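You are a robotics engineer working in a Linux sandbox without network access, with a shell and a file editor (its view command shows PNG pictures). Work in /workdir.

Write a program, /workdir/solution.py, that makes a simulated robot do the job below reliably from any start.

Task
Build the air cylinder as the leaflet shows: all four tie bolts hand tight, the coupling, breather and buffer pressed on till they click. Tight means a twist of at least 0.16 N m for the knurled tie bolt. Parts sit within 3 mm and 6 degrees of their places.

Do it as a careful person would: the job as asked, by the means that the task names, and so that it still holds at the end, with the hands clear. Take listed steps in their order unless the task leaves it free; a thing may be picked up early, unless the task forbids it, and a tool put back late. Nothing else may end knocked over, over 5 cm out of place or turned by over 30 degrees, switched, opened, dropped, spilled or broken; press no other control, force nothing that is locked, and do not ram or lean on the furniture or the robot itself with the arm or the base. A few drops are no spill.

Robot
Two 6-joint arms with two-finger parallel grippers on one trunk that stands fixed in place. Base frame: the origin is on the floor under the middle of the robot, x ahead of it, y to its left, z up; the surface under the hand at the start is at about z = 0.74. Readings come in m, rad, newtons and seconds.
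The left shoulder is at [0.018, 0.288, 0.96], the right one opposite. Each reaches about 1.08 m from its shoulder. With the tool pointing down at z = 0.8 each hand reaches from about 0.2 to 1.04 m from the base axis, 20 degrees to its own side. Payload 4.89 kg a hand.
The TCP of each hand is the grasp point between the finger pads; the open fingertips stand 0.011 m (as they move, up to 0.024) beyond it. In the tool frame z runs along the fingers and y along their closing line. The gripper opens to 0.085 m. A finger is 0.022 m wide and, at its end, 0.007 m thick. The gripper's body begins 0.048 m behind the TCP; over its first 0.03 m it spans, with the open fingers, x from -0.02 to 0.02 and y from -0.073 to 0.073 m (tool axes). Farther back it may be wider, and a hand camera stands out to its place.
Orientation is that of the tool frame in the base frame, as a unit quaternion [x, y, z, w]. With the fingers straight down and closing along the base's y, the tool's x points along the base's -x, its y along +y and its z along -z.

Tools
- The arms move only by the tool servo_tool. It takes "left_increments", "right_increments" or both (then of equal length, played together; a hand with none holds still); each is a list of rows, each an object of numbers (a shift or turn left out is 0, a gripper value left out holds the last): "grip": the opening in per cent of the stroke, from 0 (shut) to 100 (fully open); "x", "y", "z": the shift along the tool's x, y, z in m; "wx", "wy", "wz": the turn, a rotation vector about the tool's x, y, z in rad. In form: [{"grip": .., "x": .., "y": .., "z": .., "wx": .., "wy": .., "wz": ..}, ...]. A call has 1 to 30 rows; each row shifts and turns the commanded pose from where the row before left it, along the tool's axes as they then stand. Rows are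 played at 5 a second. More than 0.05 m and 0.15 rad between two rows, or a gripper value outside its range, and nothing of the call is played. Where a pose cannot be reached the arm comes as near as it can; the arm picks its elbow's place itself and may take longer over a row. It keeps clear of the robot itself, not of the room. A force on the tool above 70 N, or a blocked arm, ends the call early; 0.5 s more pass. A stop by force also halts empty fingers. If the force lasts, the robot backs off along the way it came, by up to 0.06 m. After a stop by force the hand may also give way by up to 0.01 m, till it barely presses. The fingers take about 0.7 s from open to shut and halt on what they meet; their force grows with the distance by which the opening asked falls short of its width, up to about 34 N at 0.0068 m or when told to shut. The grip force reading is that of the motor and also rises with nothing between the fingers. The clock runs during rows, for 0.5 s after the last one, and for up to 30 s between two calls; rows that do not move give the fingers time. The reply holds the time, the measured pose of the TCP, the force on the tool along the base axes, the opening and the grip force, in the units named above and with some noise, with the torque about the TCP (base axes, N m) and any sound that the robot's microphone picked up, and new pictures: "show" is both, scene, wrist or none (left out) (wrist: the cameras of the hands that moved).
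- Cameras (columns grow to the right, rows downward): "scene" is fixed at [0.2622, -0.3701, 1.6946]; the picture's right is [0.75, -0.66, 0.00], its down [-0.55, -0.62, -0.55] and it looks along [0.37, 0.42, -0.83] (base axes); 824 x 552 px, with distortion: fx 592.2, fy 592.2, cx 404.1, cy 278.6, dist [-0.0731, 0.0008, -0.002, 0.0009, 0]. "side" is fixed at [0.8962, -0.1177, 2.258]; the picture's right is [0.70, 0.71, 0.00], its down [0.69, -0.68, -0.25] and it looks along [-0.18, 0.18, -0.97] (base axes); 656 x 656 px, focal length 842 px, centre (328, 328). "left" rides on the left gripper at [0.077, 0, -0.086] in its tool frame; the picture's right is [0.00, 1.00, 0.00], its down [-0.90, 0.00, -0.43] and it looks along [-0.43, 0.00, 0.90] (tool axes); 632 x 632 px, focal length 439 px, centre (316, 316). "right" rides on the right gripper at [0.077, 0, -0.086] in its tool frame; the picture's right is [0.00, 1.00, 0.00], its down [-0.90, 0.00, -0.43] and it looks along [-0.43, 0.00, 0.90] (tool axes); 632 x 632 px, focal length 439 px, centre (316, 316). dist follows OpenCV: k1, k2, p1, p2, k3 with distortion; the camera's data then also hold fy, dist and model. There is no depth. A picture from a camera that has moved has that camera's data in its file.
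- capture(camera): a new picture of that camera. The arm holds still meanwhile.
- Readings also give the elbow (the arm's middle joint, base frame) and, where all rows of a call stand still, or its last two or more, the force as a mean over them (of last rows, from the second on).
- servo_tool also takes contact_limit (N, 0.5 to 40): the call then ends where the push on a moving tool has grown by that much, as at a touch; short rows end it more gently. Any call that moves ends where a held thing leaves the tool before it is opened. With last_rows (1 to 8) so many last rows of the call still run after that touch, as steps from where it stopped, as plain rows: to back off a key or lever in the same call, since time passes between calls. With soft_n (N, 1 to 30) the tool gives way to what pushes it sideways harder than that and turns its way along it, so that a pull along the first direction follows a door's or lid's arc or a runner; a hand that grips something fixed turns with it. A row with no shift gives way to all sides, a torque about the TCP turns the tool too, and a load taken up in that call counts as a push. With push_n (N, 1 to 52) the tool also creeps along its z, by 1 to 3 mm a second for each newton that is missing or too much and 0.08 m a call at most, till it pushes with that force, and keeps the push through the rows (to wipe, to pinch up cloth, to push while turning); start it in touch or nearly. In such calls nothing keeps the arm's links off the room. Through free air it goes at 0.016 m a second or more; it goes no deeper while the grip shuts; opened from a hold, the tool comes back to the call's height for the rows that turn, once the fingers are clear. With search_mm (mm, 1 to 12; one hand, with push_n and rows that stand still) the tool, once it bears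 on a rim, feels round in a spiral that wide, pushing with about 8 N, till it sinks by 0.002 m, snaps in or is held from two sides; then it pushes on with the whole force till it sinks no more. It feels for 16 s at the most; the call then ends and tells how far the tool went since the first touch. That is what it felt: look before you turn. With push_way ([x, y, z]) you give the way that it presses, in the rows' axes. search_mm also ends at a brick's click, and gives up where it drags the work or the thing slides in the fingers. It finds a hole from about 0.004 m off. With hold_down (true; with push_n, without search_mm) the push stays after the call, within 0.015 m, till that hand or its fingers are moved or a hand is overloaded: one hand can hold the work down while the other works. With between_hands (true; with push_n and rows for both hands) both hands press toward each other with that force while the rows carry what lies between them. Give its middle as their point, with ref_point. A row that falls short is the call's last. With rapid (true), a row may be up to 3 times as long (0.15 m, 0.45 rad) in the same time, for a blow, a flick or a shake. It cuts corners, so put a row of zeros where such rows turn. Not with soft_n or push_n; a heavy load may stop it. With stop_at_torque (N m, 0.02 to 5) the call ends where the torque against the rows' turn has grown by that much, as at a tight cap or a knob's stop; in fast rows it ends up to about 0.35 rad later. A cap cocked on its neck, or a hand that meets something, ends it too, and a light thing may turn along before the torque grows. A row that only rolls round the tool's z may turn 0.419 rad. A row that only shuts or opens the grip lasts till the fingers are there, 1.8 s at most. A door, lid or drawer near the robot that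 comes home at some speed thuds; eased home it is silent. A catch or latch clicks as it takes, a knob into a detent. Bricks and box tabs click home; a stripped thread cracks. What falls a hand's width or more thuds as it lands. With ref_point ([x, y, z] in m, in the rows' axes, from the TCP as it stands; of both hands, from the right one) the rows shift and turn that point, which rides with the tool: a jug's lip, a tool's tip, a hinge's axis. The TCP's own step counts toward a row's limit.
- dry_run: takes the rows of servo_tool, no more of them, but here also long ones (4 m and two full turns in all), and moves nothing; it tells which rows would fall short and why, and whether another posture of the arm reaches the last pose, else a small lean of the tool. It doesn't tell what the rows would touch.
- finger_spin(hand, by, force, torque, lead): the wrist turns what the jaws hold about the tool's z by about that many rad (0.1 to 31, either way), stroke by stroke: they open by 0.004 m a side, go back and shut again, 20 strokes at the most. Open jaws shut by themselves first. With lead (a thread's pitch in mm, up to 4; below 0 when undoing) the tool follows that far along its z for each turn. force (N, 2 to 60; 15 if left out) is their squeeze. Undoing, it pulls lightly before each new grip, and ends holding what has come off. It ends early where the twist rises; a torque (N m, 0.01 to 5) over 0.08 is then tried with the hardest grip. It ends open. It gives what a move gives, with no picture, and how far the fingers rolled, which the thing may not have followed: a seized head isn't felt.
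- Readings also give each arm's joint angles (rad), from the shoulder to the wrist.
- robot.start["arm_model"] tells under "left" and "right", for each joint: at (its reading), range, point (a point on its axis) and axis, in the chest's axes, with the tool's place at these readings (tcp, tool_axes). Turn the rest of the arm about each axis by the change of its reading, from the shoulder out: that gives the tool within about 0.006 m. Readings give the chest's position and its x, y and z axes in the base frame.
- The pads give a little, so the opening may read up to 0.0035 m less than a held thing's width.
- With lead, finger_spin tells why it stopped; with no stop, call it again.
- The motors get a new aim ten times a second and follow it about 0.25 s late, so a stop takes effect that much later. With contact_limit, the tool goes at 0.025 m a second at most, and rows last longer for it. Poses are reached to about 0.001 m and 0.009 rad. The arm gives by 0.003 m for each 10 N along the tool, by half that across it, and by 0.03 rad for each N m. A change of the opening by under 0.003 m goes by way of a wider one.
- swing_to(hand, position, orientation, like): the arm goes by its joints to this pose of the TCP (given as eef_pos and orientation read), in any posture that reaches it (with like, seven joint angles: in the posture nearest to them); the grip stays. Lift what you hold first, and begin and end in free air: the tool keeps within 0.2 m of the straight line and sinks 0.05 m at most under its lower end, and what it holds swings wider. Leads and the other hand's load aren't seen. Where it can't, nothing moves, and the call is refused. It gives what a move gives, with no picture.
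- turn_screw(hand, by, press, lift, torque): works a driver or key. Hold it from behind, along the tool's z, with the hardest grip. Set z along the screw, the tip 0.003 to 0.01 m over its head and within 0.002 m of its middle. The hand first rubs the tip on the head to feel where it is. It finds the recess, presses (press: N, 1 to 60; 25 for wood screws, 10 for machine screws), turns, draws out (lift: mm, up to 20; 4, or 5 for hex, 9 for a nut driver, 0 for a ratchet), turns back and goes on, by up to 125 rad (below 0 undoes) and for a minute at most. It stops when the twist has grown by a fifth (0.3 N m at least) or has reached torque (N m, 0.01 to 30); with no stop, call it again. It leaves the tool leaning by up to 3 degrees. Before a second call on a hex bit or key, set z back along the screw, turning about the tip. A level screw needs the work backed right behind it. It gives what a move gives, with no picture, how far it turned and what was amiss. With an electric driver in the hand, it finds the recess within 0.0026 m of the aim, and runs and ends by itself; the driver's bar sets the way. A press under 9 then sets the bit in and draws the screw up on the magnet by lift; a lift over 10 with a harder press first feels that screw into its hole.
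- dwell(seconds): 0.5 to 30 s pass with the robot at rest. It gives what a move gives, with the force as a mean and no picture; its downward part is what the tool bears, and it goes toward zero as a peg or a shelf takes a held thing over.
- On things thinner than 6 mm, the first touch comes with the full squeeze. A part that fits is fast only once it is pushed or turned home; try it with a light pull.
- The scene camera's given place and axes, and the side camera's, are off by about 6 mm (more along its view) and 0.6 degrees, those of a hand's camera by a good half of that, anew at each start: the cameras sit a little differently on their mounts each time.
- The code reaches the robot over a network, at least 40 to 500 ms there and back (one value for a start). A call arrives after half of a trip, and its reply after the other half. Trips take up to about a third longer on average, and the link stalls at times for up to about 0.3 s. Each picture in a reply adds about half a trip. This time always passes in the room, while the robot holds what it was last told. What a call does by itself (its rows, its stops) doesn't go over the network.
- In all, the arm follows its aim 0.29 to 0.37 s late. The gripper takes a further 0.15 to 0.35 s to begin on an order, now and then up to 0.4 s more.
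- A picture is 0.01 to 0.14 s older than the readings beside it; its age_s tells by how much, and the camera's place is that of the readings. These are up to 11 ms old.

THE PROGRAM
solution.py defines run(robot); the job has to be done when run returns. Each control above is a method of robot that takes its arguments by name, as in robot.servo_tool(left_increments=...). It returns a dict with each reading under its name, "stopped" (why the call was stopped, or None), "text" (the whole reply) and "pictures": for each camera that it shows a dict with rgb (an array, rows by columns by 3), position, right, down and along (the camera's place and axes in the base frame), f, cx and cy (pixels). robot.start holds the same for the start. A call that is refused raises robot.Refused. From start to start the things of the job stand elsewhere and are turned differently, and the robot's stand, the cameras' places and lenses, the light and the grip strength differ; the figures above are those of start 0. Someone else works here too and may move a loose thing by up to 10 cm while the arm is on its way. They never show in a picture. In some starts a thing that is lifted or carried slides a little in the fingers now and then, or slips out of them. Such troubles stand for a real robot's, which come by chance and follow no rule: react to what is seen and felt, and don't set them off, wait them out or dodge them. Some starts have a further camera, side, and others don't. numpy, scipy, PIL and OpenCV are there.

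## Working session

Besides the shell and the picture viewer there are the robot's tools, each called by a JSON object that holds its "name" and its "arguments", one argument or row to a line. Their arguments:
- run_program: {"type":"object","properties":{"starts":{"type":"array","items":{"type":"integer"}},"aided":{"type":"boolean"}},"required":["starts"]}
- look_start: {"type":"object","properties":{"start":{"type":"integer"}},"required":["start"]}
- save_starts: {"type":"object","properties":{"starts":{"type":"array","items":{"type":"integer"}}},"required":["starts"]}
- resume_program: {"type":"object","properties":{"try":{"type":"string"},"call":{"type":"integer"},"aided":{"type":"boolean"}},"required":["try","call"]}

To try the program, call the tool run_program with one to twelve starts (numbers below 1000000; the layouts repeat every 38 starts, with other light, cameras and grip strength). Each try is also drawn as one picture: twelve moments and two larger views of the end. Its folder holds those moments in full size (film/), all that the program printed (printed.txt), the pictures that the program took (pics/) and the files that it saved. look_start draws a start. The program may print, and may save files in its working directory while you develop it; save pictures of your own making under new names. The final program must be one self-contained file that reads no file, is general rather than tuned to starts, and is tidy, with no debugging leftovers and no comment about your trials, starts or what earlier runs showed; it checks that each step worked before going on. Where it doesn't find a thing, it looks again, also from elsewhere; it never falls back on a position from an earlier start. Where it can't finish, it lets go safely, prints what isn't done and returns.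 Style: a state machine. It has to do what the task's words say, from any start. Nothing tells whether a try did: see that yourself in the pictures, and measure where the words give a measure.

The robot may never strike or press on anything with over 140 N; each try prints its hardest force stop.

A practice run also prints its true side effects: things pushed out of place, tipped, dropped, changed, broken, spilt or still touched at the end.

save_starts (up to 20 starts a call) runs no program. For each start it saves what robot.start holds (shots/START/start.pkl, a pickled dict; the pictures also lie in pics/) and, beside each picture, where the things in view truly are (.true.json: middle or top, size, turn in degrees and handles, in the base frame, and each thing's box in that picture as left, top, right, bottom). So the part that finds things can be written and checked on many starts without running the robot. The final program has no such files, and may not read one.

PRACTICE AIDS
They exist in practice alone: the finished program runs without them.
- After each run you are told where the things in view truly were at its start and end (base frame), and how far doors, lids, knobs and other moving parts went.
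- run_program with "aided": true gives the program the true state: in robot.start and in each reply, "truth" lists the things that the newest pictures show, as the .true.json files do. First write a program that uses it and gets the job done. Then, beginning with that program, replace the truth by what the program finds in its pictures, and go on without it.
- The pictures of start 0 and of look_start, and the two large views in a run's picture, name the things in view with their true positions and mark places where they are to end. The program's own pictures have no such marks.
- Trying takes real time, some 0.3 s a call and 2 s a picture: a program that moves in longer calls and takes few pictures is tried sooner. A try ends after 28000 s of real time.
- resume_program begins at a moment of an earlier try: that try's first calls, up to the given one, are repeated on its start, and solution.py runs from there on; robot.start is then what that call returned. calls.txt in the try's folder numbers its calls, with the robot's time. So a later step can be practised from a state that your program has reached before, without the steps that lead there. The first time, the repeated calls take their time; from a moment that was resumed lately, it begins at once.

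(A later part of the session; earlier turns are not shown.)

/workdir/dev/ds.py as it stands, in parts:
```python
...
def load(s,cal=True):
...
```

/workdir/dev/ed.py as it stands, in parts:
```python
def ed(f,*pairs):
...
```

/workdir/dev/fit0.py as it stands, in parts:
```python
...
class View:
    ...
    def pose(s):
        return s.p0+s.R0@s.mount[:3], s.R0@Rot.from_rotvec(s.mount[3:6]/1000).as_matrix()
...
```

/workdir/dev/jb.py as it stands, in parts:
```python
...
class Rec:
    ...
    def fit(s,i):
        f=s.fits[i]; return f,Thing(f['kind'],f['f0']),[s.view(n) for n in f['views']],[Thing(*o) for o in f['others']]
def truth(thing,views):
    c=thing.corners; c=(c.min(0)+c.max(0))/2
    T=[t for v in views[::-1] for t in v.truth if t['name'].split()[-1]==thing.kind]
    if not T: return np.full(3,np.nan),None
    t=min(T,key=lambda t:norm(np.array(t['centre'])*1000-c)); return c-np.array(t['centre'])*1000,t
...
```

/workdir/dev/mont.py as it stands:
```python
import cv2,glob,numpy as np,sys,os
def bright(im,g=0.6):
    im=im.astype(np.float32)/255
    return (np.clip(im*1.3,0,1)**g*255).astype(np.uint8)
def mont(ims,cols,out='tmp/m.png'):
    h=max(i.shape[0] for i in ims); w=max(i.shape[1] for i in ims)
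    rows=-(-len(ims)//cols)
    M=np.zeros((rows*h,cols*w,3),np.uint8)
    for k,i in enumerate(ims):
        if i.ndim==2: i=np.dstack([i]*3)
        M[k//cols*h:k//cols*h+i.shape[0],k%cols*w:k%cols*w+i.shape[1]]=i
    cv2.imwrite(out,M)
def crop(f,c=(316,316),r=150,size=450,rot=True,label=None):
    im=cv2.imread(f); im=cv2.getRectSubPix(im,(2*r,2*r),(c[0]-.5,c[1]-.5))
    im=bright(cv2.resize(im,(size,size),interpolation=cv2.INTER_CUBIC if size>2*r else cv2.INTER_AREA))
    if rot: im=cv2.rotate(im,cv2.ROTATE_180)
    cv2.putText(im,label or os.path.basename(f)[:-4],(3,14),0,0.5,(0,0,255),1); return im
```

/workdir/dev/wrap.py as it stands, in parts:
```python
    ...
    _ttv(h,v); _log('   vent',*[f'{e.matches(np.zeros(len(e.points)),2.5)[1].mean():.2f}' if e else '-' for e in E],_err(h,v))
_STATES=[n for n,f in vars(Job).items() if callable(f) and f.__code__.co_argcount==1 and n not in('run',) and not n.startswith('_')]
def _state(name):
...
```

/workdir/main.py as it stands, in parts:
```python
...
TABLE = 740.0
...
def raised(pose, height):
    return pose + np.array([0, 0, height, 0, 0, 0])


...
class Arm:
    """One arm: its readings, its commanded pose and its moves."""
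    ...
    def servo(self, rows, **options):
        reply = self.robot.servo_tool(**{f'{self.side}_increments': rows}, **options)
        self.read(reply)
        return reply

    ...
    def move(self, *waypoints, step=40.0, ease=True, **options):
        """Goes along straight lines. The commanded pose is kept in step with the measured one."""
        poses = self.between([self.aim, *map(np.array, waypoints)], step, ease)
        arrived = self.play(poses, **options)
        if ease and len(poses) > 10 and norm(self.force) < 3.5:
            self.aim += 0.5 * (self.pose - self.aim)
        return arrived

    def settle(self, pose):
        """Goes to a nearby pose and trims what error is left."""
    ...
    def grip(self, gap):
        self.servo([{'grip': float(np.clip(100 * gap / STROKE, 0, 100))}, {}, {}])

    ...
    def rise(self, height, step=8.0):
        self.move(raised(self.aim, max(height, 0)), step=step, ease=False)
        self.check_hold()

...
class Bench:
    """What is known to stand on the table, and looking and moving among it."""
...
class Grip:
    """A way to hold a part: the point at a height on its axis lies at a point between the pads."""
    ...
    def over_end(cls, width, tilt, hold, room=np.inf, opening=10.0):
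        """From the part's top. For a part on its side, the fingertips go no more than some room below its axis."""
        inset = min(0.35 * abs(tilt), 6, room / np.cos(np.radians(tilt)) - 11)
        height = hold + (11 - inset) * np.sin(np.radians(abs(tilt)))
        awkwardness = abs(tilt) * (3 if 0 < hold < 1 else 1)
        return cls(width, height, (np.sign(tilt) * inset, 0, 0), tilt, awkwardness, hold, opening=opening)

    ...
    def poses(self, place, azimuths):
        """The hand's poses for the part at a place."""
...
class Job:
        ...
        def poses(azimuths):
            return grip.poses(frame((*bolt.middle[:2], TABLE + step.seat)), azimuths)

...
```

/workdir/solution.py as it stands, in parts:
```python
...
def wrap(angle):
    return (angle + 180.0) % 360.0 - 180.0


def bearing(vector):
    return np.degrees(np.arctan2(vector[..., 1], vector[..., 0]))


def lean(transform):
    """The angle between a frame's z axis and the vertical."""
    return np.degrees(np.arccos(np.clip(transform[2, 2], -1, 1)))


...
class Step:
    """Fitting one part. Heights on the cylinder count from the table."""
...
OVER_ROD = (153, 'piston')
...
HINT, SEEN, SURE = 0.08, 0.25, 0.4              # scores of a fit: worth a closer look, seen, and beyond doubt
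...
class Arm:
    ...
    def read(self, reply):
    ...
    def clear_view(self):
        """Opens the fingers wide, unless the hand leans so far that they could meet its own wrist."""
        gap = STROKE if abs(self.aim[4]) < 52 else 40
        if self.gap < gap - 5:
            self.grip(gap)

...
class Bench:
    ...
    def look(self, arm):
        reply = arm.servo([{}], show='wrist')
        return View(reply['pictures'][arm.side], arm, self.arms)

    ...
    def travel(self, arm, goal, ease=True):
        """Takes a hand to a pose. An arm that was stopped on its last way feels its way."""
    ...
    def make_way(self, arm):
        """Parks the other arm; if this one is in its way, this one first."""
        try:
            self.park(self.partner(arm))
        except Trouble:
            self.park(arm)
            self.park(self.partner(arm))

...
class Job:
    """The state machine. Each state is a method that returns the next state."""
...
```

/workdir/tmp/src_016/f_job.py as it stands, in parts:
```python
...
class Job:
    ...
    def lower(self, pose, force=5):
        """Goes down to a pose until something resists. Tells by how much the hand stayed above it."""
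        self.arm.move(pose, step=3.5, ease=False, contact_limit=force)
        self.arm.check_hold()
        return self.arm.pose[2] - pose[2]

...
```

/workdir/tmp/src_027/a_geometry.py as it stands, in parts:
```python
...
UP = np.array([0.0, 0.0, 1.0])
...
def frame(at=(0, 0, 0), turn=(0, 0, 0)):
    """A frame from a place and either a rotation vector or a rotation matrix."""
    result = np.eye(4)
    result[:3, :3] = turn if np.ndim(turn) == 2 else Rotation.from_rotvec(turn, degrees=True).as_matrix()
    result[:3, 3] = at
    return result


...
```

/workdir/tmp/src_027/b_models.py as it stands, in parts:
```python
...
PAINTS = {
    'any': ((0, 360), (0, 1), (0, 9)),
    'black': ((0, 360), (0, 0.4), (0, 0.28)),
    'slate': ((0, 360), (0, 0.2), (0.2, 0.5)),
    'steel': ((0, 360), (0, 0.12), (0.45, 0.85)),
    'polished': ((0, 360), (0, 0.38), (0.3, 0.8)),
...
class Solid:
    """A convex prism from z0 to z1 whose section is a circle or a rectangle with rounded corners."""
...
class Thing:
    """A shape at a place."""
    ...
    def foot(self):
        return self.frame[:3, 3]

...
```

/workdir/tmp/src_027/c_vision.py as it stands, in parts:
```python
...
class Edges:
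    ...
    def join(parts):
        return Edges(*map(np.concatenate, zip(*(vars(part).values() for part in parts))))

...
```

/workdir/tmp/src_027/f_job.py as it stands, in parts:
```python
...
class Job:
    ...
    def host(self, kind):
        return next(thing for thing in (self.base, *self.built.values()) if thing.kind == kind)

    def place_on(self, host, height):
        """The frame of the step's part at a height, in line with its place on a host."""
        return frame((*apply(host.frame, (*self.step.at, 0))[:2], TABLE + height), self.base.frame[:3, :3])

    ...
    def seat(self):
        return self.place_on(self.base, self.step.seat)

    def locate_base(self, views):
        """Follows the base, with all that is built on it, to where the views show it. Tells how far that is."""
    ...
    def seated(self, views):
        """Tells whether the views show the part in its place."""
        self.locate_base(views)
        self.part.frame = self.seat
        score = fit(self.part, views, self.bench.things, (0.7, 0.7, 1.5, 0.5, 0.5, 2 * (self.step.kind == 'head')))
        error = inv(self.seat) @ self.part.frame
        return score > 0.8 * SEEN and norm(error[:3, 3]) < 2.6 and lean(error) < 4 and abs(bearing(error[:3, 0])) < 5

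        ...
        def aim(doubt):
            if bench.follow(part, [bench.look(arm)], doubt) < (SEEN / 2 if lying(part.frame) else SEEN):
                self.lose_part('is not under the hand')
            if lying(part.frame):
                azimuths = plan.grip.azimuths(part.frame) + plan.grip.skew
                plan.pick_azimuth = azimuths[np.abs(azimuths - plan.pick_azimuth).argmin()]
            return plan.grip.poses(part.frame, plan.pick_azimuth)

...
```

{"name": "run_program", "arguments": {
  "starts": [7,11,16,26,39],
  "aided": true
}}

```text
start 7: the program ran to its end; ended at 706 s after 415 calls; force stops 0; side effects: none; picture: runs/028_start7/film.png
truly, at the start (base frame, m): cushion ring middle [0.716, -0.356, 0.766], turned -93.0 degrees; cylinder barrel middle [0.95, -0.015, 0.782], turned 14.0 degrees; piston middle [0.634, 0.2, 0.798], turned 150.0 degrees; stop tube middle [0.79, 0.161, 0.751], turned 70.0 degrees; return spring middle [0.785, 0.235, 0.767], turned 94.0 degrees; cylinder head middle [0.769, 0.389, 0.755], turned 22.0 degrees; rod bush middle [0.611, -0.052, 0.748], turned 54.0 degrees; knurled tie bolt middle [0.81, -0.213, 0.81], turned -92.0 degrees; knurled tie bolt middle [0.81, -0.263, 0.81], turned -92.0 degrees; knurled tie bolt middle [0.807, -0.315, 0.81], turned -92.0 degrees; knurled tie bolt middle [0.805, -0.363, 0.81], turned -92.0 degrees; inlet coupling middle [0.692, -0.173, 0.758], turned -84.0 degrees; breather middle [0.97, -0.376, 0.755], turned -112.0 degrees; rod buffer middle [0.959, -0.271, 0.748], turned 74.0 degrees; fittings board middle [0.718, -0.331, 0.754], turned -93.0 degrees; bolt stand middle [0.808, -0.289, 0.765], turned -92.0 degrees
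truly, at the end (base frame, m): cushion ring middle [0.716, -0.356, 0.766], turned -93.0 degrees; cylinder barrel middle [0.95, -0.015, 0.782], turned 14.0 degrees; piston middle [0.634, 0.2, 0.798], turned 150.0 degrees; stop tube middle [0.634, 0.2, 0.765], turned 85.0 degrees; return spring middle [0.635, 0.2, 0.781], turned 86.0 degrees; cylinder head middle [0.769, 0.389, 0.755], turned 22.0 degrees; rod bush middle [0.611, -0.052, 0.748], turned 54.0 degrees; knurled tie bolt middle [0.81, -0.213, 0.81], turned -92.0 degrees; knurled tie bolt middle [0.81, -0.263, 0.81], turned -92.0 degrees; knurled tie bolt middle [0.807, -0.315, 0.81], turned -92.0 degrees; knurled tie bolt middle [0.805, -0.363, 0.81], turned -92.0 degrees; inlet coupling middle [0.692, -0.173, 0.758], turned -84.0 degrees; breather middle [0.97, -0.376, 0.755], turned -112.0 degrees; rod buffer middle [0.959, -0.271, 0.748], turned 74.0 degrees; cylinder base middle [0.8, 0.0, 0.758], turned -90.0 degrees

start 11: the program ran to its end; ended at 724 s after 394 calls; force stops 0; side effects: none; picture: runs/028_start11/film.png
truly, at the start (base frame, m): cushion ring middle [0.745, -0.231, 0.766], turned -79.0 degrees; cylinder barrel middle [0.797, 0.383, 0.782], turned 134.0 degrees; piston middle [0.811, 0.264, 0.798], turned 14.0 degrees; stop tube middle [0.762, 0.201, 0.751], turned 82.0 degrees; return spring middle [0.769, 0.498, 0.767], turned 113.0 degrees; cylinder head middle [0.967, 0.224, 0.755], turned -139.0 degrees; rod bush middle [0.683, -0.406, 0.748], turned 101.0 degrees; knurled tie bolt middle [0.902, -0.19, 0.81], turned -79.0 degrees; knurled tie bolt middle [0.913, -0.239, 0.81], turned -79.0 degrees; knurled tie bolt middle [0.922, -0.29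, 0.81], turned -79.0 degrees; knurled tie bolt middle [0.931, -0.337, 0.81], turned -79.0 degrees; inlet coupling middle [0.668, -0.02, 0.758], turned 138.0 degrees; breather middle [0.645, 0.163, 0.755], turned 162.0 degrees; rod buffer middle [0.663, 0.044, 0.748], turned 36.0 degrees; cylinder base middle [0.8, 0.05, 0.758], turned -90.0 degrees; fittings board middle [0.74, -0.207, 0.754], turned -79.0 degrees
truly, at the end (base frame, m): cushion ring middle [0.745, -0.231, 0.766], turned -79.0 degrees; cylinder barrel middle [0.797, 0.383, 0.782], turned 134.0 degrees; piston middle [0.81, 0.264, 0.798], turned 14.0 degrees; stop tube middle [0.809, 0.263, 0.765], turned 84.0 degrees; return spring middle [0.81, 0.264, 0.781], turned 117.0 degrees; cylinder head middle [0.967, 0.224, 0.755], turned -139.0 degrees; rod bush middle [0.683, -0.406, 0.748], turned 101.0 degrees; knurled tie bolt middle [0.902, -0.19, 0.81], turned -79.0 degrees; knurled tie bolt middle [0.913, -0.239, 0.81], turned -79.0 degrees; knurled tie bolt middle [0.922, -0.29, 0.81], turned -79.0 degrees; knurled tie bolt middle [0.931, -0.337, 0.81], turned -79.0 degrees; inlet coupling middle [0.668, -0.02, 0.758], turned 138.0 degrees; breather middle [0.645, 0.163, 0.755], turned 162.0 degrees; rod buffer middle [0.663, 0.044, 0.748], turned 36.0 degrees; cylinder base middle [0.8, 0.05, 0.758], turned -90.0 degrees

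start 16: the program ran to its end; ended at 628 s after 394 calls; force stops 0; side effects: none; picture: runs/028_start16/film.png
truly, at the start (base frame, m): cushion ring middle [0.666, -0.272, 0.766], turned -86.0 degrees; cylinder barrel middle [0.691, 0.239, 0.782], turned 137.0 degrees; piston middle [0.826, 0.39, 0.798], turned -134.0 degrees; stop tube middle [0.755, 0.208, 0.751], turned -4.0 degrees; return spring middle [0.627, 0.485, 0.767], turned 143.0 degrees; cylinder head middle [0.664, 0.053, 0.755], turned -26.0 degrees; rod bush middle [0.907, -0.348, 0.748], turned -97.0 degrees; knurled tie bolt middle [0.822, -0.15, 0.81], turned -95.0 degrees; knurled tie bolt middle [0.82, -0.2, 0.81], turned -95.0 degrees; knurled tie bolt middle [0.815, -0.252, 0.81], turned -95.0 degrees; knurled tie bolt middle [0.812, -0.3, 0.81], turned -95.0 degrees; inlet coupling middle [0.952, -0.24, 0.758], turned 92.0 degrees; breather middle [0.689, -0.034, 0.755], turned 19.0 degrees; rod buffer middle [0.786, -0.363, 0.748], turned 98.0 degrees; fittings board middle [0.664, -0.247, 0.754], turned -86.0 degrees; cylinder base middle [0.8, 0.05, 0.758], turned -90.0 degrees
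truly, at the end (base frame, m): cushion ring middle [0.666, -0.272, 0.766], turned -86.0 degrees; cylinder barrel middle [0.691, 0.239, 0.782], turned 137.0 degrees; piston middle [0.826, 0.39, 0.798], turned -134.0 degrees; stop tube middle [0.827, 0.391, 0.765], turned -9.0 degrees; return spring middle [0.826, 0.39, 0.781], turned 145.0 degrees; cylinder head middle [0.664, 0.053, 0.755], turned -26.0 degrees; rod bush middle [0.907, -0.348, 0.748], turned -97.0 degrees; knurled tie bolt middle [0.822, -0.15, 0.81], turned -95.0 degrees; knurled tie bolt middle [0.82, -0.2, 0.81], turned -95.0 degrees; knurled tie bolt middle [0.815, -0.252, 0.81], turned -95.0 degrees; knurled tie bolt middle [0.812, -0.3, 0.81], turned -95.0 degrees; inlet coupling middle [0.952, -0.24, 0.758], turned 92.0 degrees; breather middle [0.689, -0.034, 0.755], turned 19.0 degrees; rod buffer middle [0.786, -0.363, 0.748], turned 98.0 degrees; cylinder base middle [0.8, 0.05, 0.758], turned -90.0 degrees; fittings board middle [0.664, -0.247, 0.754], turned -86.0 degrees

start 26: the program ran to its end; ended at 597 s after 389 calls; force stops 0; side effects: none; picture: runs/028_start26/film.png
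truly, at the start (base frame, m): cushion ring middle [0.691, -0.274, 0.766], turned -83.0 degrees; cylinder barrel middle [0.651, 0.048, 0.782], turned -100.0 degrees; piston middle [0.837, 0.181, 0.798], turned -92.0 degrees; stop tube middle [0.755, 0.38, 0.751], turned 77.0 degrees; return spring middle [0.67, 0.442, 0.767], turned -87.0 degrees; cylinder head middle [0.906, 0.413, 0.755], turned -171.0 degrees; rod bush middle [0.852, -0.134, 0.748], turned 19.0 degrees; knurled tie bolt middle [0.935, -0.229, 0.81], turned -107.0 degrees; knurled tie bolt middle [0.922, -0.277, 0.81], turned -107.0 degrees; knurled tie bolt middle [0.907, -0.327, 0.81], turned -107.0 degrees; knurled tie bolt middle [0.893, -0.373, 0.81], turned -107.0 degrees; inlet coupling middle [0.734, 0.123, 0.758], turned 37.0 degrees; breather middle [0.695, -0.01, 0.755], turned -115.0 degrees; rod buffer middle [0.64, 0.2, 0.748], turned -73.0 degrees; fittings board middle [0.688, -0.249, 0.754], turned -83.0 degrees; cylinder base middle [0.8, 0.0, 0.758], turned -90.0 degrees
truly, at the end (base frame, m): cushion ring middle [0.691, -0.274, 0.766], turned -83.0 degrees; cylinder barrel middle [0.651, 0.048, 0.782], turned -100.0 degrees; piston middle [0.837, 0.181, 0.798], turned -92.0 degrees; stop tube middle [0.837, 0.181, 0.765], turned 81.0 degrees; return spring middle [0.838, 0.181, 0.781], turned -95.0 degrees; cylinder head middle [0.906, 0.413, 0.755], turned -171.0 degrees; rod bush middle [0.852, -0.134, 0.748], turned 19.0 degrees; knurled tie bolt middle [0.935, -0.229, 0.81], turned -107.0 degrees; knurled tie bolt middle [0.922, -0.277, 0.81], turned -107.0 degrees; knurled tie bolt middle [0.907, -0.327, 0.81], turned -107.0 degrees; knurled tie bolt middle [0.893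, -0.373, 0.81], turned -107.0 degrees; inlet coupling middle [0.734, 0.123, 0.758], turned 37.0 degrees; breather middle [0.695, -0.01, 0.755], turned -115.0 degrees; rod buffer middle [0.64, 0.2, 0.748], turned -73.0 degrees; cylinder base middle [0.8, 0.0, 0.758], turned -90.0 degrees; leaflet middle [1.154, 0.081, 0.873], turned -86.0 degrees

start 39: the program ran to its end; ended at 626 s after 363 calls; force stops 0; side effects: none; picture: runs/028_start39/film.png
truly, at the start (base frame, m): cushion ring middle [0.769, -0.275, 0.766], turned -93.0 degrees; cylinder barrel middle [0.703, 0.402, 0.782], turned -153.0 degrees; piston middle [0.788, 0.334, 0.798], turned 154.0 degrees; stop tube middle [0.768, 0.16, 0.751], turned -148.0 degrees; return spring middle [0.713, 0.176, 0.767], turned 149.0 degrees; cylinder head middle [0.932, 0.155, 0.755], turned -175.0 degrees; rod bush middle [0.98, -0.252, 0.748], turned 82.0 degrees; knurled tie bolt middle [0.863, -0.171, 0.81], turned -87.0 degrees; knurled tie bolt middle [0.867, -0.221, 0.81], turned -87.0 degrees; knurled tie bolt middle [0.869, -0.273, 0.81], turned -87.0 degrees; knurled tie bolt middle [0.871, -0.321, 0.81], turned -87.0 degrees; inlet coupling middle [0.707, -0.016, 0.758], turned 60.0 degrees; breather middle [0.682, -0.392, 0.755], turned -68.0 degrees; rod buffer middle [0.83, 0.178, 0.748], turned -174.0 degrees; fittings board middle [0.77, -0.25, 0.754], turned -93.0 degrees; cylinder base middle [0.85, 0.0, 0.758], turned -90.0 degrees
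truly, at the end (base frame, m): cushion ring middle [0.769, -0.275, 0.766], turned -93.0 degrees; cylinder barrel middle [0.703, 0.402, 0.782], turned -153.0 degrees; piston middle [0.788, 0.334, 0.798], turned 153.0 degrees; stop tube middle [0.789, 0.334, 0.765], turned -152.0 degrees; return spring middle [0.789, 0.334, 0.781], turned 145.0 degrees; cylinder head middle [0.932, 0.155, 0.755], turned -175.0 degrees; rod bush middle [0.98, -0.252, 0.748], turned 82.0 degrees; knurled tie bolt middle [0.863, -0.171, 0.81], turned -87.0 degrees; knurled tie bolt middle [0.867, -0.221, 0.81], turned -87.0 degrees; knurled tie bolt middle [0.869, -0.273, 0.81], turned -87.0 degrees; knurled tie bolt middle [0.871, -0.321, 0.81], turned -87.0 degrees; inlet coupling middle [0.707, -0.016, 0.758], turned 60.0 degrees; breather middle [0.682, -0.392, 0.755], turned -68.0 degrees; rod buffer middle [0.83, 0.178, 0.748], turned -174.0 degrees; cylinder base middle [0.85, 0.0, 0.758], turned -90.0 degrees
```

```bash
cd /workdir; python -c "
import json,numpy as np,glob;np.set_printoptions(suppress=True,precision=1,linewidth=200)
A=np.vstack([json.load(open(f)) for f in sorted(glob.glob('runs/028_*/out.json'))])
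for v in range(6):
    a=A[A[:,0]==v]; d=np.linalg.norm(a[:,7:],axis=1); print(v,'rms',np.sqrt((a[:,7:]**2).mean(0)).round(2),'tilt',a[:,2].mean().round(2),'gap',a[:,1].mean().round(1),np.sort(d)[-8:])
d=np.linalg.norm(A[:,7:],axis=1)
for t in (0,1,2,3): print(t,(A[:,2]==t).sum(),np.sqrt((d[A[:,2]==t]**2).mean()))
"
```

```text
0 rms [0.7 0.9] tilt 0.24 gap 28.9 [1.  1.  1.  1.  1.  2.2 3.2 3.2]
1 rms [0.6 0.8] tilt 0.2 gap 29.0 [1.  1.  1.  1.4 2.  2.2 2.2 3. ]
2 rms [0.5 0.7] tilt 0.24 gap 28.9 [0.  1.  1.  1.  1.  1.4 1.4 3.2]
3 rms [0.6 0.4] tilt 0.08 gap 28.9 [0.  0.  0.  1.  1.  1.  2.2 2.2]
4 rms [0.7 1.1] tilt 0.08 gap 28.8 [1.4 1.4 2.  2.  2.2 2.2 2.2 3. ]
5 rms [0.5 0.7] tilt 0.2 gap 28.8 [1.  1.  1.  1.  1.  1.4 2.  2.2]
0 124 0.9999999999999999
1 26 0.9607689228305226
2 0 nan
3 0 nan<string>:7: RuntimeWarning: Mean of empty slice.
numpy/_core/_methods.py:144: RuntimeWarning: invalid value encountered in scalar divide
  ret = ret.dtype.type(ret / rcount)
```

```bash
cd /workdir/dev && cat > t_abs.py <<'E'
from jb import *
from multiprocessing import Pool
PAINTS['veiled']=((202,225),(0.14,0.27),(0.3,0.7))
def one(run):
    r=Rec(run); out=[]; prev=None
    for i,f in enumerate(r.fits):
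        if f['state']=='verify' and f['kind'] in('piston','tube','spring'):
            _,t,V,O=r.fit(i)
            if f['kind']=='tube':
                for VV in V,prev:
                    w=Thing('tube',t.frame,[Solid('veiled',0,22,9.3)]); out.append(f"{fit(w,VV,[o for o in O if o.kind!='barrel'],f['spread']):.2f} {w.foot-t.foot}")
            if f['kind']=='spring':
                for sp in (2,2,0,0,0,0),:
                    w=Thing('spring',frame(-UP)@t.frame); sc=fit(w,V,O,sp); out.append(f"| {sc:.2f} {(w.foot-t.foot)[:2]} true {-truth(t,V)[0][:2]}")
            prev=V
    return run+' '+' '.join(out)
for x in Pool(2).imap(one,sorted(os.path.basename(d) for d in glob.glob('/workdir/runs/02[347]_*'))): print(x)
E
python t_abs.py | sed 's/  */ /g; s/true .nan nan.//'
```

```text
023_start0 0.21 [ 0.6 -0.6 0.1] 0.01 [ 0. 0.1 -0.1] | 0.51 [-0.3 -0.7] true [-0.2 -0.8]
023_start1 0.21 [-0.7 -0.1 -0.4] 0.01 [-0. -0. 0.4] | 0.56 [-1.1 0.7] true [-1.4 0.8]
023_start10 0.18 [ 0.6 -0.2 -0.1] 0.01 [-0. 0. -0.1] | 0.55 [0.6 0. ] true [0.8 0.1]
023_start13 0.12 [ 0.7 0.2 -0.2] 0.02 [0.1 0.1 0.2] | 0.52 [-0.4 0.9] true [0.2 1.6]
023_start16 0.17 [ 0.3 0.6 -0.2] 0.01 [0. 0.2 0. ] | 0.64 [-0.2 2.7] true [-0.2 3.3]
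023_start19 0.17 [ 0.2 0.6 -0.3] 0.01 [ 0. -0.1 0.2] | 0.53 [ 0.4 -1.8] true [ 0.9 -1. ]
023_start2 0.21 [ 0.7 -0.1 -0.1] 0.02 [ 0.2 -0. 1.8] | 0.64 [0. 0.4] true [0.2 0.9]
023_start24 0.19 [-0.2 1.3 0.2] 0.01 [ 0.3 -0.4 0.4] | 0.52 [2. 1.2] true [3. 1.2]
023_start27 0.17 [-0.4 -0.2 -0.1] 0.01 [-0. 0.1 0. ] | 0.42 [-2.8 -0.9] true [-1.9 0.2]
023_start3 0.21 [-0.2 0.5 -0.1] 0.01 [0.1 0. 0.1] | 0.54 [ 1.5 -1. ] true [ 1. -0.3]
023_start7 0.20 [ 0.5 0.8 -0.2] 0.03 [ 0.2 -0.7 0.6] | 0.60 [-0. 1.3] true [0.2 1.2]
023_start9 0.23 [ 0.1 -1. -0.4] 0.01 [ 0. -0. -0.1] | 0.59 [-0.7 -0.3] true [-0. -0.8]
024_start11 0.18 [1.3 0.2 0. ] 0.01 [ 0. 0.3 -0.1] | 0.54 [0. 1.6] 
024_start12 0.21 [ 1. -0.1 -0.1] 0.02 [ 0. -0. 0.2] | 0.53 [-0.5 -0.6] 
024_start14 0.19 [ 0.1 -0.2 -0. ] 0.01 [-0. 0.1 0.3] | 0.67 [-0.8 -0.7] 
024_start15 0.17 [ 0.5 0.5 -0.1] 0.01 [-0. 0.2 -0.2] | 0.60 [0.6 0.8] 
024_start17 0.20 [ 1.2 0.5 -0.2] 0.03 [-0.1 -0.2 1.6] | 0.65 [2.7 0.1] 
024_start18 0.19 [-0.1 0.1 -0. ] 0.01 [-0. -0.1 0.1] | 0.53 [-2.4 0.5] 
024_start20 0.20 [-0.2 -0.6 -0.1] 0.02 [-0.1 0.1 -0.1] | 0.49 [-2.7 -1. ] 
024_start21 0.22 [ 0. 0.6 -0.4] 0.02 [ 0.2 -0.2 1.4] | 0.33 [-4.1 1.4] 
024_start4 0.18 [ 0.2 0.7 -0.2] 0.03 [ 0.1 -0.8 0.4] | 0.55 [-0.2 1.9] 
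024_start5 0.17 [ 0.6 0. -0.1] 0.01 [-0.1 -0. -0.1] | 0.55 [ 1.1 -0.3] 
024_start6 0.18 [0.6 0.3 0.1] 0.01 [-0. 0.1 -0.1] | 0.42 [-1.2 0.1] 
024_start8 0.19 [-1. 0.5 -0.1] 0.02 [ 0.2 -0.4 0.7] | 0.52 [-2.4 -0.4] 
027_start11 0.18 [-0.2 0.8 -0.1] 0.01 [0. 0.1 0. ] | 0.59 [-1.7 -1.8] 
027_start14 0.19 [0.3 0.3 0.1] 0.01 [-0. -0.2 0.1] | 0.61 [-0.5 -0.5] 
027_start15 0.17 [ 0.6 0.3 -0.1] 0.01 [-0. -0.1 0.2] | 0.66 [-0.9 -1. ] 
027_start22 0.21 [ 0.5 -0.7 -0.3] 0.02 [ 0. -0.1 0.4] | 0.67 [ 0.4 -1.2] 
027_start23 0.18 [ 0.9 -0.4 -0.1] 0.01 [-0.1 -0.2 0. ] | 0.48 [ 1.4 -1.3] 
027_start25 0.21 [0.3 0.3 0.1] 0.02 [-0.2 -0.7 0. ] | 0.60 [1.3 0.8] 
027_start26 0.18 [ 0.6 0.1 -0.3] 0.01 [ 0. 0. -0.1] | 0.53 [-1.9 -0.4] 
027_start39 0.18 [-0.2 0.7 0.1] 0.01 [-0.1 0. -0. ] | 0.48 [-1.5 2.6] 
027_start41 0.22 [0.5 0.7 0.1] 0.01 [0.1 0.2 0. ] | 0.58 [-0.9 0.7] 
027_start47 0.21 [ 0.6 0.1 -0.1] 0.01 [ 0.1 -0.2 1.1]
027_start48 0.22 [-0.1 -0.7 -0.3] 0.02 [0.1 0.3 0.8] | 0.59 [ 0.6 -0.5] 
027_start57 0.11 [ 0.9 -0.4 0.3] 0.01 [-0. -0.1 0.1] | 0.54 [-1.2 -2. ] 
```

```bash
cd /workdir && ls runs/027_start39 | grep 'job_2[0-3]'; sed -n 220,227p runs/027_start39/calls.txt | cut -c1-100; cat > tmp/exp_spring.py <<'E'


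def run(robot):
    np.set_printoptions(suppress=True,precision=1)
    B=Bench.__new__(Bench); W={}
    robot.start['pictures']['left']=robot.start['pictures']['right']
    arm=Arm(robot,'left')
    def upd(label):
        for t in arm.servo([{}]*3,show='wrist')['truth']: W[t['name'].split()[-1]]=np.r_[np.array(t['centre'])*1000,t['tilt']]
        print(label,W['spring']-W['piston'],arm.pose[:3]-c,arm.force)
    c=np.array([854.5,0.8,TABLE]); upd('start')
    way=np.array([np.cos(np.radians(-35)),np.sin(np.radians(-35)),0,0,0,0])
    def P(z): return Grip.over_end(14,0,z).poses(frame(c),-35)
    arm.grip(14); arm.move(P(160)); arm.settle(P(158)); 
    for d in (3,-3):
        arm.move(P(113),step=8,contact_limit=4); arm.move(P(102),step=0.5,ease=False,contact_limit=1.5); upd('touch')
        for k in (1,2):
            arm.move(arm.aim+d/2*way,step=0.5,ease=False); upd(f'drag{d}')
        if d<0: arm.move(arm.aim-(d-2.5)*way,step=0.5,ease=False); upd('back')
        arm.rise(4,step=0.5); upd('off')
E
cat main.py tmp/exp_spring.py > solution.py
```

```text
job_214.pkl
job_221.pkl
job_224.pkl
job_239.pkl
220 553.2 s servo_tool
221 555.4 s servo_tool
222 557.4 s servo_tool
223 558.5 s servo_tool
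224 559.6 s servo_tool
225 563.6 s servo_tool
226 567.1 s servo_tool
227 568.1 s servo_tool
```

{"name": "resume_program", "arguments": {
  "try": "027_start39",
  "call": 224,
  "aided": true
}}

```text
start 39: the program ran to its end; ended at 614 s after 27 calls; force stops 0; side effects: none; picture: runs/029_start39/film.png
truly, at the start (base frame, m): cushion ring middle [0.769, -0.275, 0.766], turned -93.0 degrees; cylinder barrel middle [0.703, 0.402, 0.782], turned -153.0 degrees; piston middle [0.788, 0.334, 0.798], turned 154.0 degrees; stop tube middle [0.768, 0.16, 0.751], turned -148.0 degrees; return spring middle [0.713, 0.176, 0.767], turned 149.0 degrees; cylinder head middle [0.932, 0.155, 0.755], turned -175.0 degrees; rod bush middle [0.98, -0.252, 0.748], turned 82.0 degrees; knurled tie bolt middle [0.863, -0.171, 0.81], turned -87.0 degrees; knurled tie bolt middle [0.867, -0.221, 0.81], turned -87.0 degrees; knurled tie bolt middle [0.869, -0.273, 0.81], turned -87.0 degrees; knurled tie bolt middle [0.871, -0.321, 0.81], turned -87.0 degrees; inlet coupling middle [0.707, -0.016, 0.758], turned 60.0 degrees; breather middle [0.682, -0.392, 0.755], turned -68.0 degrees; rod buffer middle [0.83, 0.178, 0.748], turned -174.0 degrees; fittings board middle [0.77, -0.25, 0.754], turned -93.0 degrees; cylinder base middle [0.85, 0.0, 0.758], turned -90.0 degrees
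truly, at the end (base frame, m): cushion ring middle [0.855, 0.0, 0.774], turned -83.0 degrees; cylinder barrel middle [0.855, 0.0, 0.808], turned -176.0 degrees; piston middle [0.854, 0.001, 0.835], turned 145.0 degrees; stop tube middle [0.855, 0.001, 0.802], turned -160.0 degrees; return spring middle [0.854, 0.003, 0.818], turned 141.0 degrees; cylinder head middle [0.932, 0.155, 0.755], turned -175.0 degrees; rod bush middle [0.98, -0.252, 0.748], turned 82.0 degrees; knurled tie bolt middle [0.863, -0.171, 0.81], turned -87.0 degrees; knurled tie bolt middle [0.867, -0.221, 0.81], turned -87.0 degrees; knurled tie bolt middle [0.869, -0.273, 0.81], turned -87.0 degrees; knurled tie bolt middle [0.871, -0.321, 0.81], turned -87.0 degrees; inlet coupling middle [0.801, 0.0, 0.773], turned 53.0 degrees; breather middle [0.682, -0.392, 0.755], turned -68.0 degrees; rod buffer middle [0.83, 0.178, 0.748], turned -174.0 degrees; cylinder base middle [0.85, 0.0, 0.758], turned -90.0 degrees; leaflet middle [1.109, 0.005, 0.873], turned -96.0 degrees
start [ -1.   2. -17.   0.] [ -0.6   0.5 187.1] [0.1 0.  0.1]
touch [ -1.   2. -17.   0.] [  0.3  -0.4 128.9] [0.3 0.3 0.3]
drag3 [ -1.   2. -17.   0.] [  1.7  -0.8 129. ] [-0.2 -0.1  0.2]
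drag3 [ -1.   2. -17.   0.] [  2.   -1.6 128.7] [-0.1  0.5  2.5]
off [  0.   2. -17.   0.] [  2.6  -2.2 132.4] [-0.1 -0.1 -0.3]
touch [  0.   2. -17.   0.] [ -0.1   0.2 128.8] [-0.   0.2  0.3]
drag-3 [  0.   2. -17.   0.] [ -1.5   0.6 128.7] [-0.1 -0.2 -0.1]
drag-3 [  0.   2. -17.   0.] [ -2.8   1.1 129.8] [-0.  -0.2 -0.1]
back [  0.   2. -17.   0.] [  2.3  -0.9 129.7] [-0.   0.1  0.1]
off [  0.   2. -17.   0.] [  1.9  -1.3 132.7] [ 0.1  0.1 -0. ]
```

```bash
cd /workdir && cat > tmp/exp_spring.py <<'E'


def run(robot):
    np.set_printoptions(suppress=True,precision=1)
    W={}
    robot.start['pictures']['left']=robot.start['pictures']['right']
    arm=Arm(robot,'left')
    def upd(label):
        for t in arm.servo([{}]*3,show='wrist')['truth']: W[t['name'].split()[-1]]=np.r_[np.array(t['centre'])*1000,t['tilt']]
        print(label,(W['spring']-W['barrel'])[[0,1,3]],arm.pose[:3]-c,arm.force)
    c=np.array([854.5,0.8,TABLE]); upd('start')
    az=-56
    way=np.array([np.cos(np.radians(az)),np.sin(np.radians(az)),0,0,0,0])
    def P(z): return Grip.over_end(14,0,z).poses(frame(c),az)
    arm.grip(14); arm.move(P(160)); arm.settle(P(158)); 
    for d,dz in ((3,0.7),(3,0.7),(-3,0.7),(-3,1.5),(3,1.5)):
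        arm.move(P(113),step=8,contact_limit=4); arm.settle(P(107)); arm.move(P(102),step=0.5,ease=False,contact_limit=1.5); arm.move(raised(arm.aim,-dz)); upd('touch')
        arm.move(arm.aim+d*way,step=0.5,ease=False); upd(f'drag{d}')
        arm.rise(4,step=0.5); upd('off')
E
cat main.py tmp/exp_spring.py > solution.py
```

```text
(no output)
```

{"name": "resume_program", "arguments": {
  "try": "027_start39",
  "call": 224,
  "aided": true
}}

```text
start 39: the program ran to its end; ended at 669 s after 62 calls; force stops 0; side effects: cy piston is still touched; picture: runs/030_start39/film.png
truly, at the start (base frame, m): cushion ring middle [0.769, -0.275, 0.766], turned -93.0 degrees; cylinder barrel middle [0.703, 0.402, 0.782], turned -153.0 degrees; piston middle [0.788, 0.334, 0.798], turned 154.0 degrees; stop tube middle [0.768, 0.16, 0.751], turned -148.0 degrees; return spring middle [0.713, 0.176, 0.767], turned 149.0 degrees; cylinder head middle [0.932, 0.155, 0.755], turned -175.0 degrees; rod bush middle [0.98, -0.252, 0.748], turned 82.0 degrees; knurled tie bolt middle [0.863, -0.171, 0.81], turned -87.0 degrees; knurled tie bolt middle [0.867, -0.221, 0.81], turned -87.0 degrees; knurled tie bolt middle [0.869, -0.273, 0.81], turned -87.0 degrees; knurled tie bolt middle [0.871, -0.321, 0.81], turned -87.0 degrees; inlet coupling middle [0.707, -0.016, 0.758], turned 60.0 degrees; breather middle [0.682, -0.392, 0.755], turned -68.0 degrees; rod buffer middle [0.83, 0.178, 0.748], turned -174.0 degrees; fittings board middle [0.77, -0.25, 0.754], turned -93.0 degrees; cylinder base middle [0.85, 0.0, 0.758], turned -90.0 degrees
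truly, at the end (base frame, m): cylinder barrel middle [0.855, 0.0, 0.808], turned -176.0 degrees; piston middle [0.855, 0.001, 0.835], turned 145.0 degrees; stop tube middle [0.855, 0.001, 0.802], turned -159.0 degrees; return spring middle [0.854, 0.002, 0.818], turned 141.0 degrees; cylinder head middle [0.932, 0.155, 0.755], turned -175.0 degrees; rod bush middle [0.98, -0.252, 0.748], turned 82.0 degrees; knurled tie bolt middle [0.863, -0.171, 0.81], turned -87.0 degrees; knurled tie bolt middle [0.867, -0.221, 0.81], turned -87.0 degrees; knurled tie bolt middle [0.869, -0.273, 0.81], turned -87.0 degrees; knurled tie bolt middle [0.871, -0.321, 0.81], turned -87.0 degrees; inlet coupling middle [0.801, 0.0, 0.773], turned 53.0 degrees; breather middle [0.682, -0.392, 0.755], turned -68.0 degrees; rod buffer middle [0.83, 0.178, 0.748], turned -174.0 degrees; cylinder base middle [0.85, 0.0, 0.758], turned -90.0 degrees; leaflet middle [1.109, 0.005, 0.873], turned -96.0 degrees; fittings board middle [0.77, -0.25, 0.754], turned -93.0 degrees
start [-2.  3.  0.] [ -0.6   0.5 187.1] [0.  0.2 0. ]
touch [-1.  3.  0.] [  0.3  -0.5 128.9] [-0.   0.1  0.5]
drag3 [-1.  2.  0.] [  1.7  -2.5 128.6] [-0.2  0.9  2.6]
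off [-1.  2.  0.] [  1.7  -2.7 132.3] [-0.   0.1 -0. ]
touch [-1.  2.  0.] [  0.1  -0.1 128.8] [ 0.  -0.1  0.2]
drag3 [-1.  2.  0.] [  1.8  -1.7 128.7] [0.4 0.3 2.3]
off [-1.  2.  0.] [  1.9  -1.8 131.8] [-0.1  0.1 -0.1]
touch [-2.  2.  0.] [ -0.1   0.4 128.9] [-0.  -0.2  0.2]
drag-3 [-2.  2.  0.] [ -1.8   2.2 128.6] [ 0.7 -0.3  2.4]
off [-2.  2.  0.] [ -2.1   2.9 131.4] [-0.1  0.1 -0.1]
touch [-1.  2.  0.] [  1.1   0.2 128.6] [-0.8 -0.2  3.4]
drag-3 [-3.  4.  0.] [ -2.    2.7 128.7] [ 0.1 -0.2  2.8]
off [-3.  3.  0.] [ -1.4   1.9 131.3] [-0.1  0.1  0. ]
touch [-2.  4.  0.] [  0.    0.1 128.5] [-0.9 -0.3  2.6]
drag3 [-1.  2.  0.] [  1.1  -1.9 128.6] [-0.7  0.1  3.9]
off [-1.  2.  0.] [  0.3  -2.4 130.9] [ 0.1  0.2 -0.1]
```

```bash
cd /workdir/dev && cat > t_abs.py <<'E'
from jb import *
from multiprocessing import Pool
def one(run):
    r=Rec(run); out=[]
    for i,f in enumerate(r.fits):
        if f['state']=='verify' and f['kind']=='spring':
            _,t,V,O=r.fit(i); own=[max(V,key=lambda v:v.frame[2,3]-norm(v.frame[:2,3]-t.foot[:2]))]
            for VV,sp in ((V,(2,2,0,0,0,0)),(own,(2,2,0,0,0,0))):
                w=Thing('spring',frame(-UP)@t.frame); sc=fit(w,VV,O,sp); out+=[sc,*truth(w,V)[0][:2]]
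            return out
A=np.array([x for x in Pool(2).imap(one,sorted(d.split('/')[-2] for d in glob.glob('/workdir/runs/02[123]_*/rec.pkl'))) if x])
np.set_printoptions(precision=2); print(len(A),A.mean(0),A.std(0),np.abs(A).max(0),A.min(0),sep='\n')
E
python t_abs.py
```

```text
31
[ 0.55 -0.23 -0.13  0.47 -0.35 -0.08]
[0.06 0.43 0.52 0.08 0.63 0.54]
[0.65 1.01 1.13 0.61 2.02 1.46]
[ 0.42 -1.01 -1.13  0.33 -2.02 -1.46]
```

```bash
cd /workdir/dev && cat > e_tmp.py <<'E'
from ed import ed
ed('b',"""    'blue': (""","""    'veiled': ((202, 225), (0.14, 0.27), (0.3, 0.7)),
    'blue': (""",
"""    'spring': [Solid('coil', 0, 53.5, 14.6, bevel=1)],""","""    'tube behind glass': [Solid('veiled', 0, 22, 9.3)],
    'spring': [Solid('coil', 0, 52.6, 14.6, bevel=1)],""",
"""    clicks: bool = False
""","""    clicks: bool = False
    bounces: bool = False   # it falls the last bit of its way and has room to land aside
""",
"Step('spring', 30, 45, 20, 51, (OVER_ROD,), floor=112.5)","Step('spring', 30, 45, 20, 51, (OVER_ROD,), floor=112.5, bounces=True)")
ed('c',"""HINT, SEEN, SURE = 0.08, 0.25, 0.4              # scores of a fit: worth a closer look, seen, and beyond doubt
FAINTNESS = {'spring': 1.5, 'piston': 1.2}      # evens out the scores of things with weak outlines
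""","""HINT, SEEN, SURE = 0.08, 0.25, 0.4      # scores of a fit: worth a closer look, seen, and beyond doubt
FAINTNESS = {'spring': 1.5, 'piston': 1.2, 'tube behind glass': 2}      # evens out the scores of weak outlines
""")
ed('f',("""        self.locate_base(views)
        self.part.frame = self.seat
""","""    # ---- states: finding things"""),'''        def shown(thing, others):
            score = fit(thing, views, others, (0.7, 0.7, 1.5, 0.5, 0.5, 2 * (thing.kind == 'head')))
            error = inv(self.seat) @ thing.frame
            return (score > 0.6 * SEEN and norm(error[:3, 3]) < (5 if self.step.bounces else 2.6)
                    and lean(error) < 4 and abs(bearing(error[:3, 0])) < 5)

        self.locate_base(views)
        self.part.frame = self.seat
        if self.step.kind == 'tube' and shown(Thing('tube behind glass', self.seat), [self.host('piston')]):
            return True
        return shown(self.part, self.bench.things)

    def accept(self):
        """Notes the part as fitted and gives the next state."""
        self.built[self.step] = self.part
        return self.centre if self.step.bounces else self.choose

''',
("""        if not self.seated([self.bench.look(arm) for arm in self.bench.arms]):""","""    # ---- states: setbacks"""),'''        return self.accept() if self.seated([self.bench.look(arm) for arm in self.bench.arms]) else self.examine

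    def centre(self):
        """Slides a spring that has bounced aside to the middle, with the fingertips on its top round the rod."""
        bench, arm, part, plan = self.bench, self.arm, self.part, self.plan
        grip = Grip.over_end(16, plan.grip.tilt, part.top - part.bottom + 1)
        touch = grip.poses(self.place_on(self.host('piston'), self.step.seat), plan.place_azimuth)
        if norm(arm.aim - raised(touch, 70)) > 40:
            bench.make_way(arm)
            bench.travel(arm, raised(touch, 70))
        for _ in range(4):
            arm.clear_view()
            part.frame = self.seat
            score = fit(part, [bench.look(each) for each in bench.arms], bench.things, (2, 2, 0, 0, 0, 0))
            offset = np.r_[part.foot - self.seat[:3, 3], 0, 0, 0]
            if score < SEEN or norm(offset) < 1.6:
                break
            offset *= min(1, 3 / norm(offset))
            arm.grip(grip.width)
            arm.settle(raised(touch + offset / 2, 56))
            if arm.lower(raised(touch + offset / 2, 3), 2) < 2:
                arm.move(raised(arm.aim, -5), step=0.5, ease=False, contact_limit=1.5)
                arm.move(raised(arm.aim, -1.2), raised(arm.aim - offset, -1.2), step=0.5, ease=False, contact_limit=7)
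                arm.rise(4, step=1)
            arm.rise(touch[2] + 70 - arm.aim[2])
        return self.choose

''',
"""            self.built[self.step] = part
            return self.choose
""","""            return self.accept()
""")
E
python e_tmp.py; cd ..; sed -i "s/n not in('run',)/n not in('run','accept')/" dev/wrap.py; awk 'length>120{print FILENAME": "FNR}' src/*.py; grep -n "def seated" -A22 src/f_job.py | head -30
cat > tmp/hook.py <<'E'
def HOOK(job):
    job.plan.place_azimuth=25; job.plan.grip.tilt=18
    job.choose=job.withdraw
E
HOOK=tmp/hook.py ./mk 027_start39 221; sed -i 's/^RESUME=(221,/RESUME=(224,/' solution.py
```

```text
113:    def seated(self, views):
114-        """Tells whether the views show the part in its place."""
115-        def shown(thing, others):
116-            score = fit(thing, views, others, (0.7, 0.7, 1.5, 0.5, 0.5, 2 * (thing.kind == 'head')))
117-            error = inv(self.seat) @ thing.frame
118-            return (score > 0.6 * SEEN and norm(error[:3, 3]) < (5 if self.step.bounces else 2.6)
119-                    and lean(error) < 4 and abs(bearing(error[:3, 0])) < 5)
120-
121-        self.locate_base(views)
122-        self.part.frame = self.seat
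123-        if self.step.kind == 'tube' and shown(Thing('tube behind glass', self.seat), [self.host('piston')]):
124-            return True
125-        return shown(self.part, self.bench.things)
126-
127-    def accept(self):
128-        """Notes the part as fitted and gives the next state."""
129-        self.built[self.step] = self.part
130-        return self.centre if self.step.bounces else self.choose
131-
132-    # ---- states: finding things
133-
134-    def survey(self):
135-        """Looks the table over from both hands, going no farther out than the table is seen to reach."""
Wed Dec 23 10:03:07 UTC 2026
```

{"name": "resume_program", "arguments": {
  "try": "027_start39",
  "call": 224,
  "aided": true
}}

```text
start 39: the program crashed; ended at 560 s after 0 calls; force stops 0; side effects: none; picture: runs/031_start39/film.png
truly, at the start (base frame, m): cushion ring middle [0.769, -0.275, 0.766], turned -93.0 degrees; cylinder barrel middle [0.703, 0.402, 0.782], turned -153.0 degrees; piston middle [0.788, 0.334, 0.798], turned 154.0 degrees; stop tube middle [0.768, 0.16, 0.751], turned -148.0 degrees; return spring middle [0.713, 0.176, 0.767], turned 149.0 degrees; cylinder head middle [0.932, 0.155, 0.755], turned -175.0 degrees; rod bush middle [0.98, -0.252, 0.748], turned 82.0 degrees; knurled tie bolt middle [0.863, -0.171, 0.81], turned -87.0 degrees; knurled tie bolt middle [0.867, -0.221, 0.81], turned -87.0 degrees; knurled tie bolt middle [0.869, -0.273, 0.81], turned -87.0 degrees; knurled tie bolt middle [0.871, -0.321, 0.81], turned -87.0 degrees; inlet coupling middle [0.707, -0.016, 0.758], turned 60.0 degrees; breather middle [0.682, -0.392, 0.755], turned -68.0 degrees; rod buffer middle [0.83, 0.178, 0.748], turned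 -174.0 degrees; fittings board middle [0.77, -0.25, 0.754], turned -93.0 degrees; cylinder base middle [0.85, 0.0, 0.758], turned -90.0 degrees
truly, at the end (base frame, m): cylinder barrel middle [0.855, 0.0, 0.808], turned -176.0 degrees; piston middle [0.854, 0.001, 0.835], turned 145.0 degrees; stop tube middle [0.855, 0.001, 0.802], turned -160.0 degrees; return spring middle [0.853, 0.003, 0.818], turned 141.0 degrees; cylinder head middle [0.932, 0.155, 0.755], turned -175.0 degrees; rod bush middle [0.98, -0.252, 0.748], turned 82.0 degrees; knurled tie bolt middle [0.863, -0.171, 0.81], turned -87.0 degrees; knurled tie bolt middle [0.867, -0.221, 0.81], turned -87.0 degrees; knurled tie bolt middle [0.869, -0.273, 0.81], turned -87.0 degrees; knurled tie bolt middle [0.871, -0.321, 0.81], turned -87.0 degrees; inlet coupling middle [0.801, 0.0, 0.773], turned 53.0 degrees; breather middle [0.682, -0.392, 0.755], turned -68.0 degrees; rod buffer middle [0.83, 0.178, 0.748], turned -174.0 degrees; cylinder base middle [0.85, 0.0, 0.758], turned -90.0 degrees; fittings board middle [0.77, -0.25, 0.754], turned -93.0 degrees; leaflet middle [1.109, 0.005, 0.873], turned -96.0 degrees
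Traceback (most recent call last):
  File "solution.py", line 2075, in run
    job=Job(robot); _S['t0']=_time.time()
  File "solution.py", line 1463, in __init__
    self.bench = Bench(robot)
                 ~~~~~^^^^^^^
  File "solution.py", line 974, in __init__
    self.arms = Arm(robot, 'left'), Arm(robot, 'right')
                ~~~^^^^^^^^^^^^^^^
  File "solution.py", line 744, in __init__
    self.nominal_mount = inv(self.frame) @ camera_frame(start['pictures'][side])
                                                        ~~~~~~~~~~~~~~~~~^^^^^^
KeyError: 'left'
```

```bash
cd /workdir; W=150 ./lg 031_start39
```

```text
Traceback (most recent call last):
 File "solution.py", line 2075, in run
 job=Job(robot); _S['t0']=_time.time()
 File "solution.py", line 1463, in __init__
 self.bench = Bench(robot)
 ~~~~~^^^^^^^
 File "solution.py", line 974, in __init__
 self.arms = Arm(robot, 'left'), Arm(robot, 'right')
 ~~~^^^^^^^^^^^^^^^
 File "solution.py", line 744, in __init__
 self.nominal_mount = inv(self.frame) @ camera_frame(start['pictures'][side])
 ~~~~~~~~~~~~~~~~~^^^^^^
KeyError: 'left'
```

```bash
cd /workdir; python - <<'E'
s=open('dev/wrap.py').read()
s=s.replace("        job=Job(robot); _S","        P=robot.start['pictures']\n        for k in('left','right'): P.setdefault(k,P.get('left') or P.get('right'))\n        job=Job(robot); _S")
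open('dev/wrap.py','w').write(s)
E
HOOK=tmp/hook.py ./mk 027_start39 221; sed -i 's/^RESUME=(221,/RESUME=(224,/' solution.py
```

```text
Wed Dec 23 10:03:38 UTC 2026
```

{"name": "resume_program", "arguments": {
  "try": "027_start39",
  "call": 224,
  "aided": true
}}

```text
start 39: the program ran to its end; ended at 605 s after 21 calls; force stops 0; side effects: none; picture: runs/032_start39/film.png
truly, at the start (base frame, m): cushion ring middle [0.769, -0.275, 0.766], turned -93.0 degrees; cylinder barrel middle [0.703, 0.402, 0.782], turned -153.0 degrees; piston middle [0.788, 0.334, 0.798], turned 154.0 degrees; stop tube middle [0.768, 0.16, 0.751], turned -148.0 degrees; return spring middle [0.713, 0.176, 0.767], turned 149.0 degrees; cylinder head middle [0.932, 0.155, 0.755], turned -175.0 degrees; rod bush middle [0.98, -0.252, 0.748], turned 82.0 degrees; knurled tie bolt middle [0.863, -0.171, 0.81], turned -87.0 degrees; knurled tie bolt middle [0.867, -0.221, 0.81], turned -87.0 degrees; knurled tie bolt middle [0.869, -0.273, 0.81], turned -87.0 degrees; knurled tie bolt middle [0.871, -0.321, 0.81], turned -87.0 degrees; inlet coupling middle [0.707, -0.016, 0.758], turned 60.0 degrees; breather middle [0.682, -0.392, 0.755], turned -68.0 degrees; rod buffer middle [0.83, 0.178, 0.748], turned -174.0 degrees; fittings board middle [0.77, -0.25, 0.754], turned -93.0 degrees; cylinder base middle [0.85, 0.0, 0.758], turned -90.0 degrees
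truly, at the end (base frame, m): cylinder barrel middle [0.855, 0.0, 0.808], turned -176.0 degrees; piston middle [0.855, 0.001, 0.835], turned 145.0 degrees; return spring middle [0.854, 0.0, 0.818], turned 141.0 degrees; cylinder head middle [0.932, 0.155, 0.755], turned -175.0 degrees; rod bush middle [0.98, -0.252, 0.748], turned 82.0 degrees; knurled tie bolt middle [0.863, -0.171, 0.81], turned -87.0 degrees; knurled tie bolt middle [0.867, -0.221, 0.81], turned -87.0 degrees; knurled tie bolt middle [0.869, -0.273, 0.81], turned -87.0 degrees; knurled tie bolt middle [0.871, -0.321, 0.81], turned -87.0 degrees; inlet coupling middle [0.801, 0.0, 0.773], turned 53.0 degrees; breather middle [0.682, -0.392, 0.755], turned -68.0 degrees; rod buffer middle [0.83, 0.178, 0.748], turned -174.0 degrees
Not done: fitting the head, fitting the bush, fitting the bolt, fitting the bolt, fitting the bolt, fitting the bolt, fitting the breather, fitting the buffer, tightening the tie bolts
```

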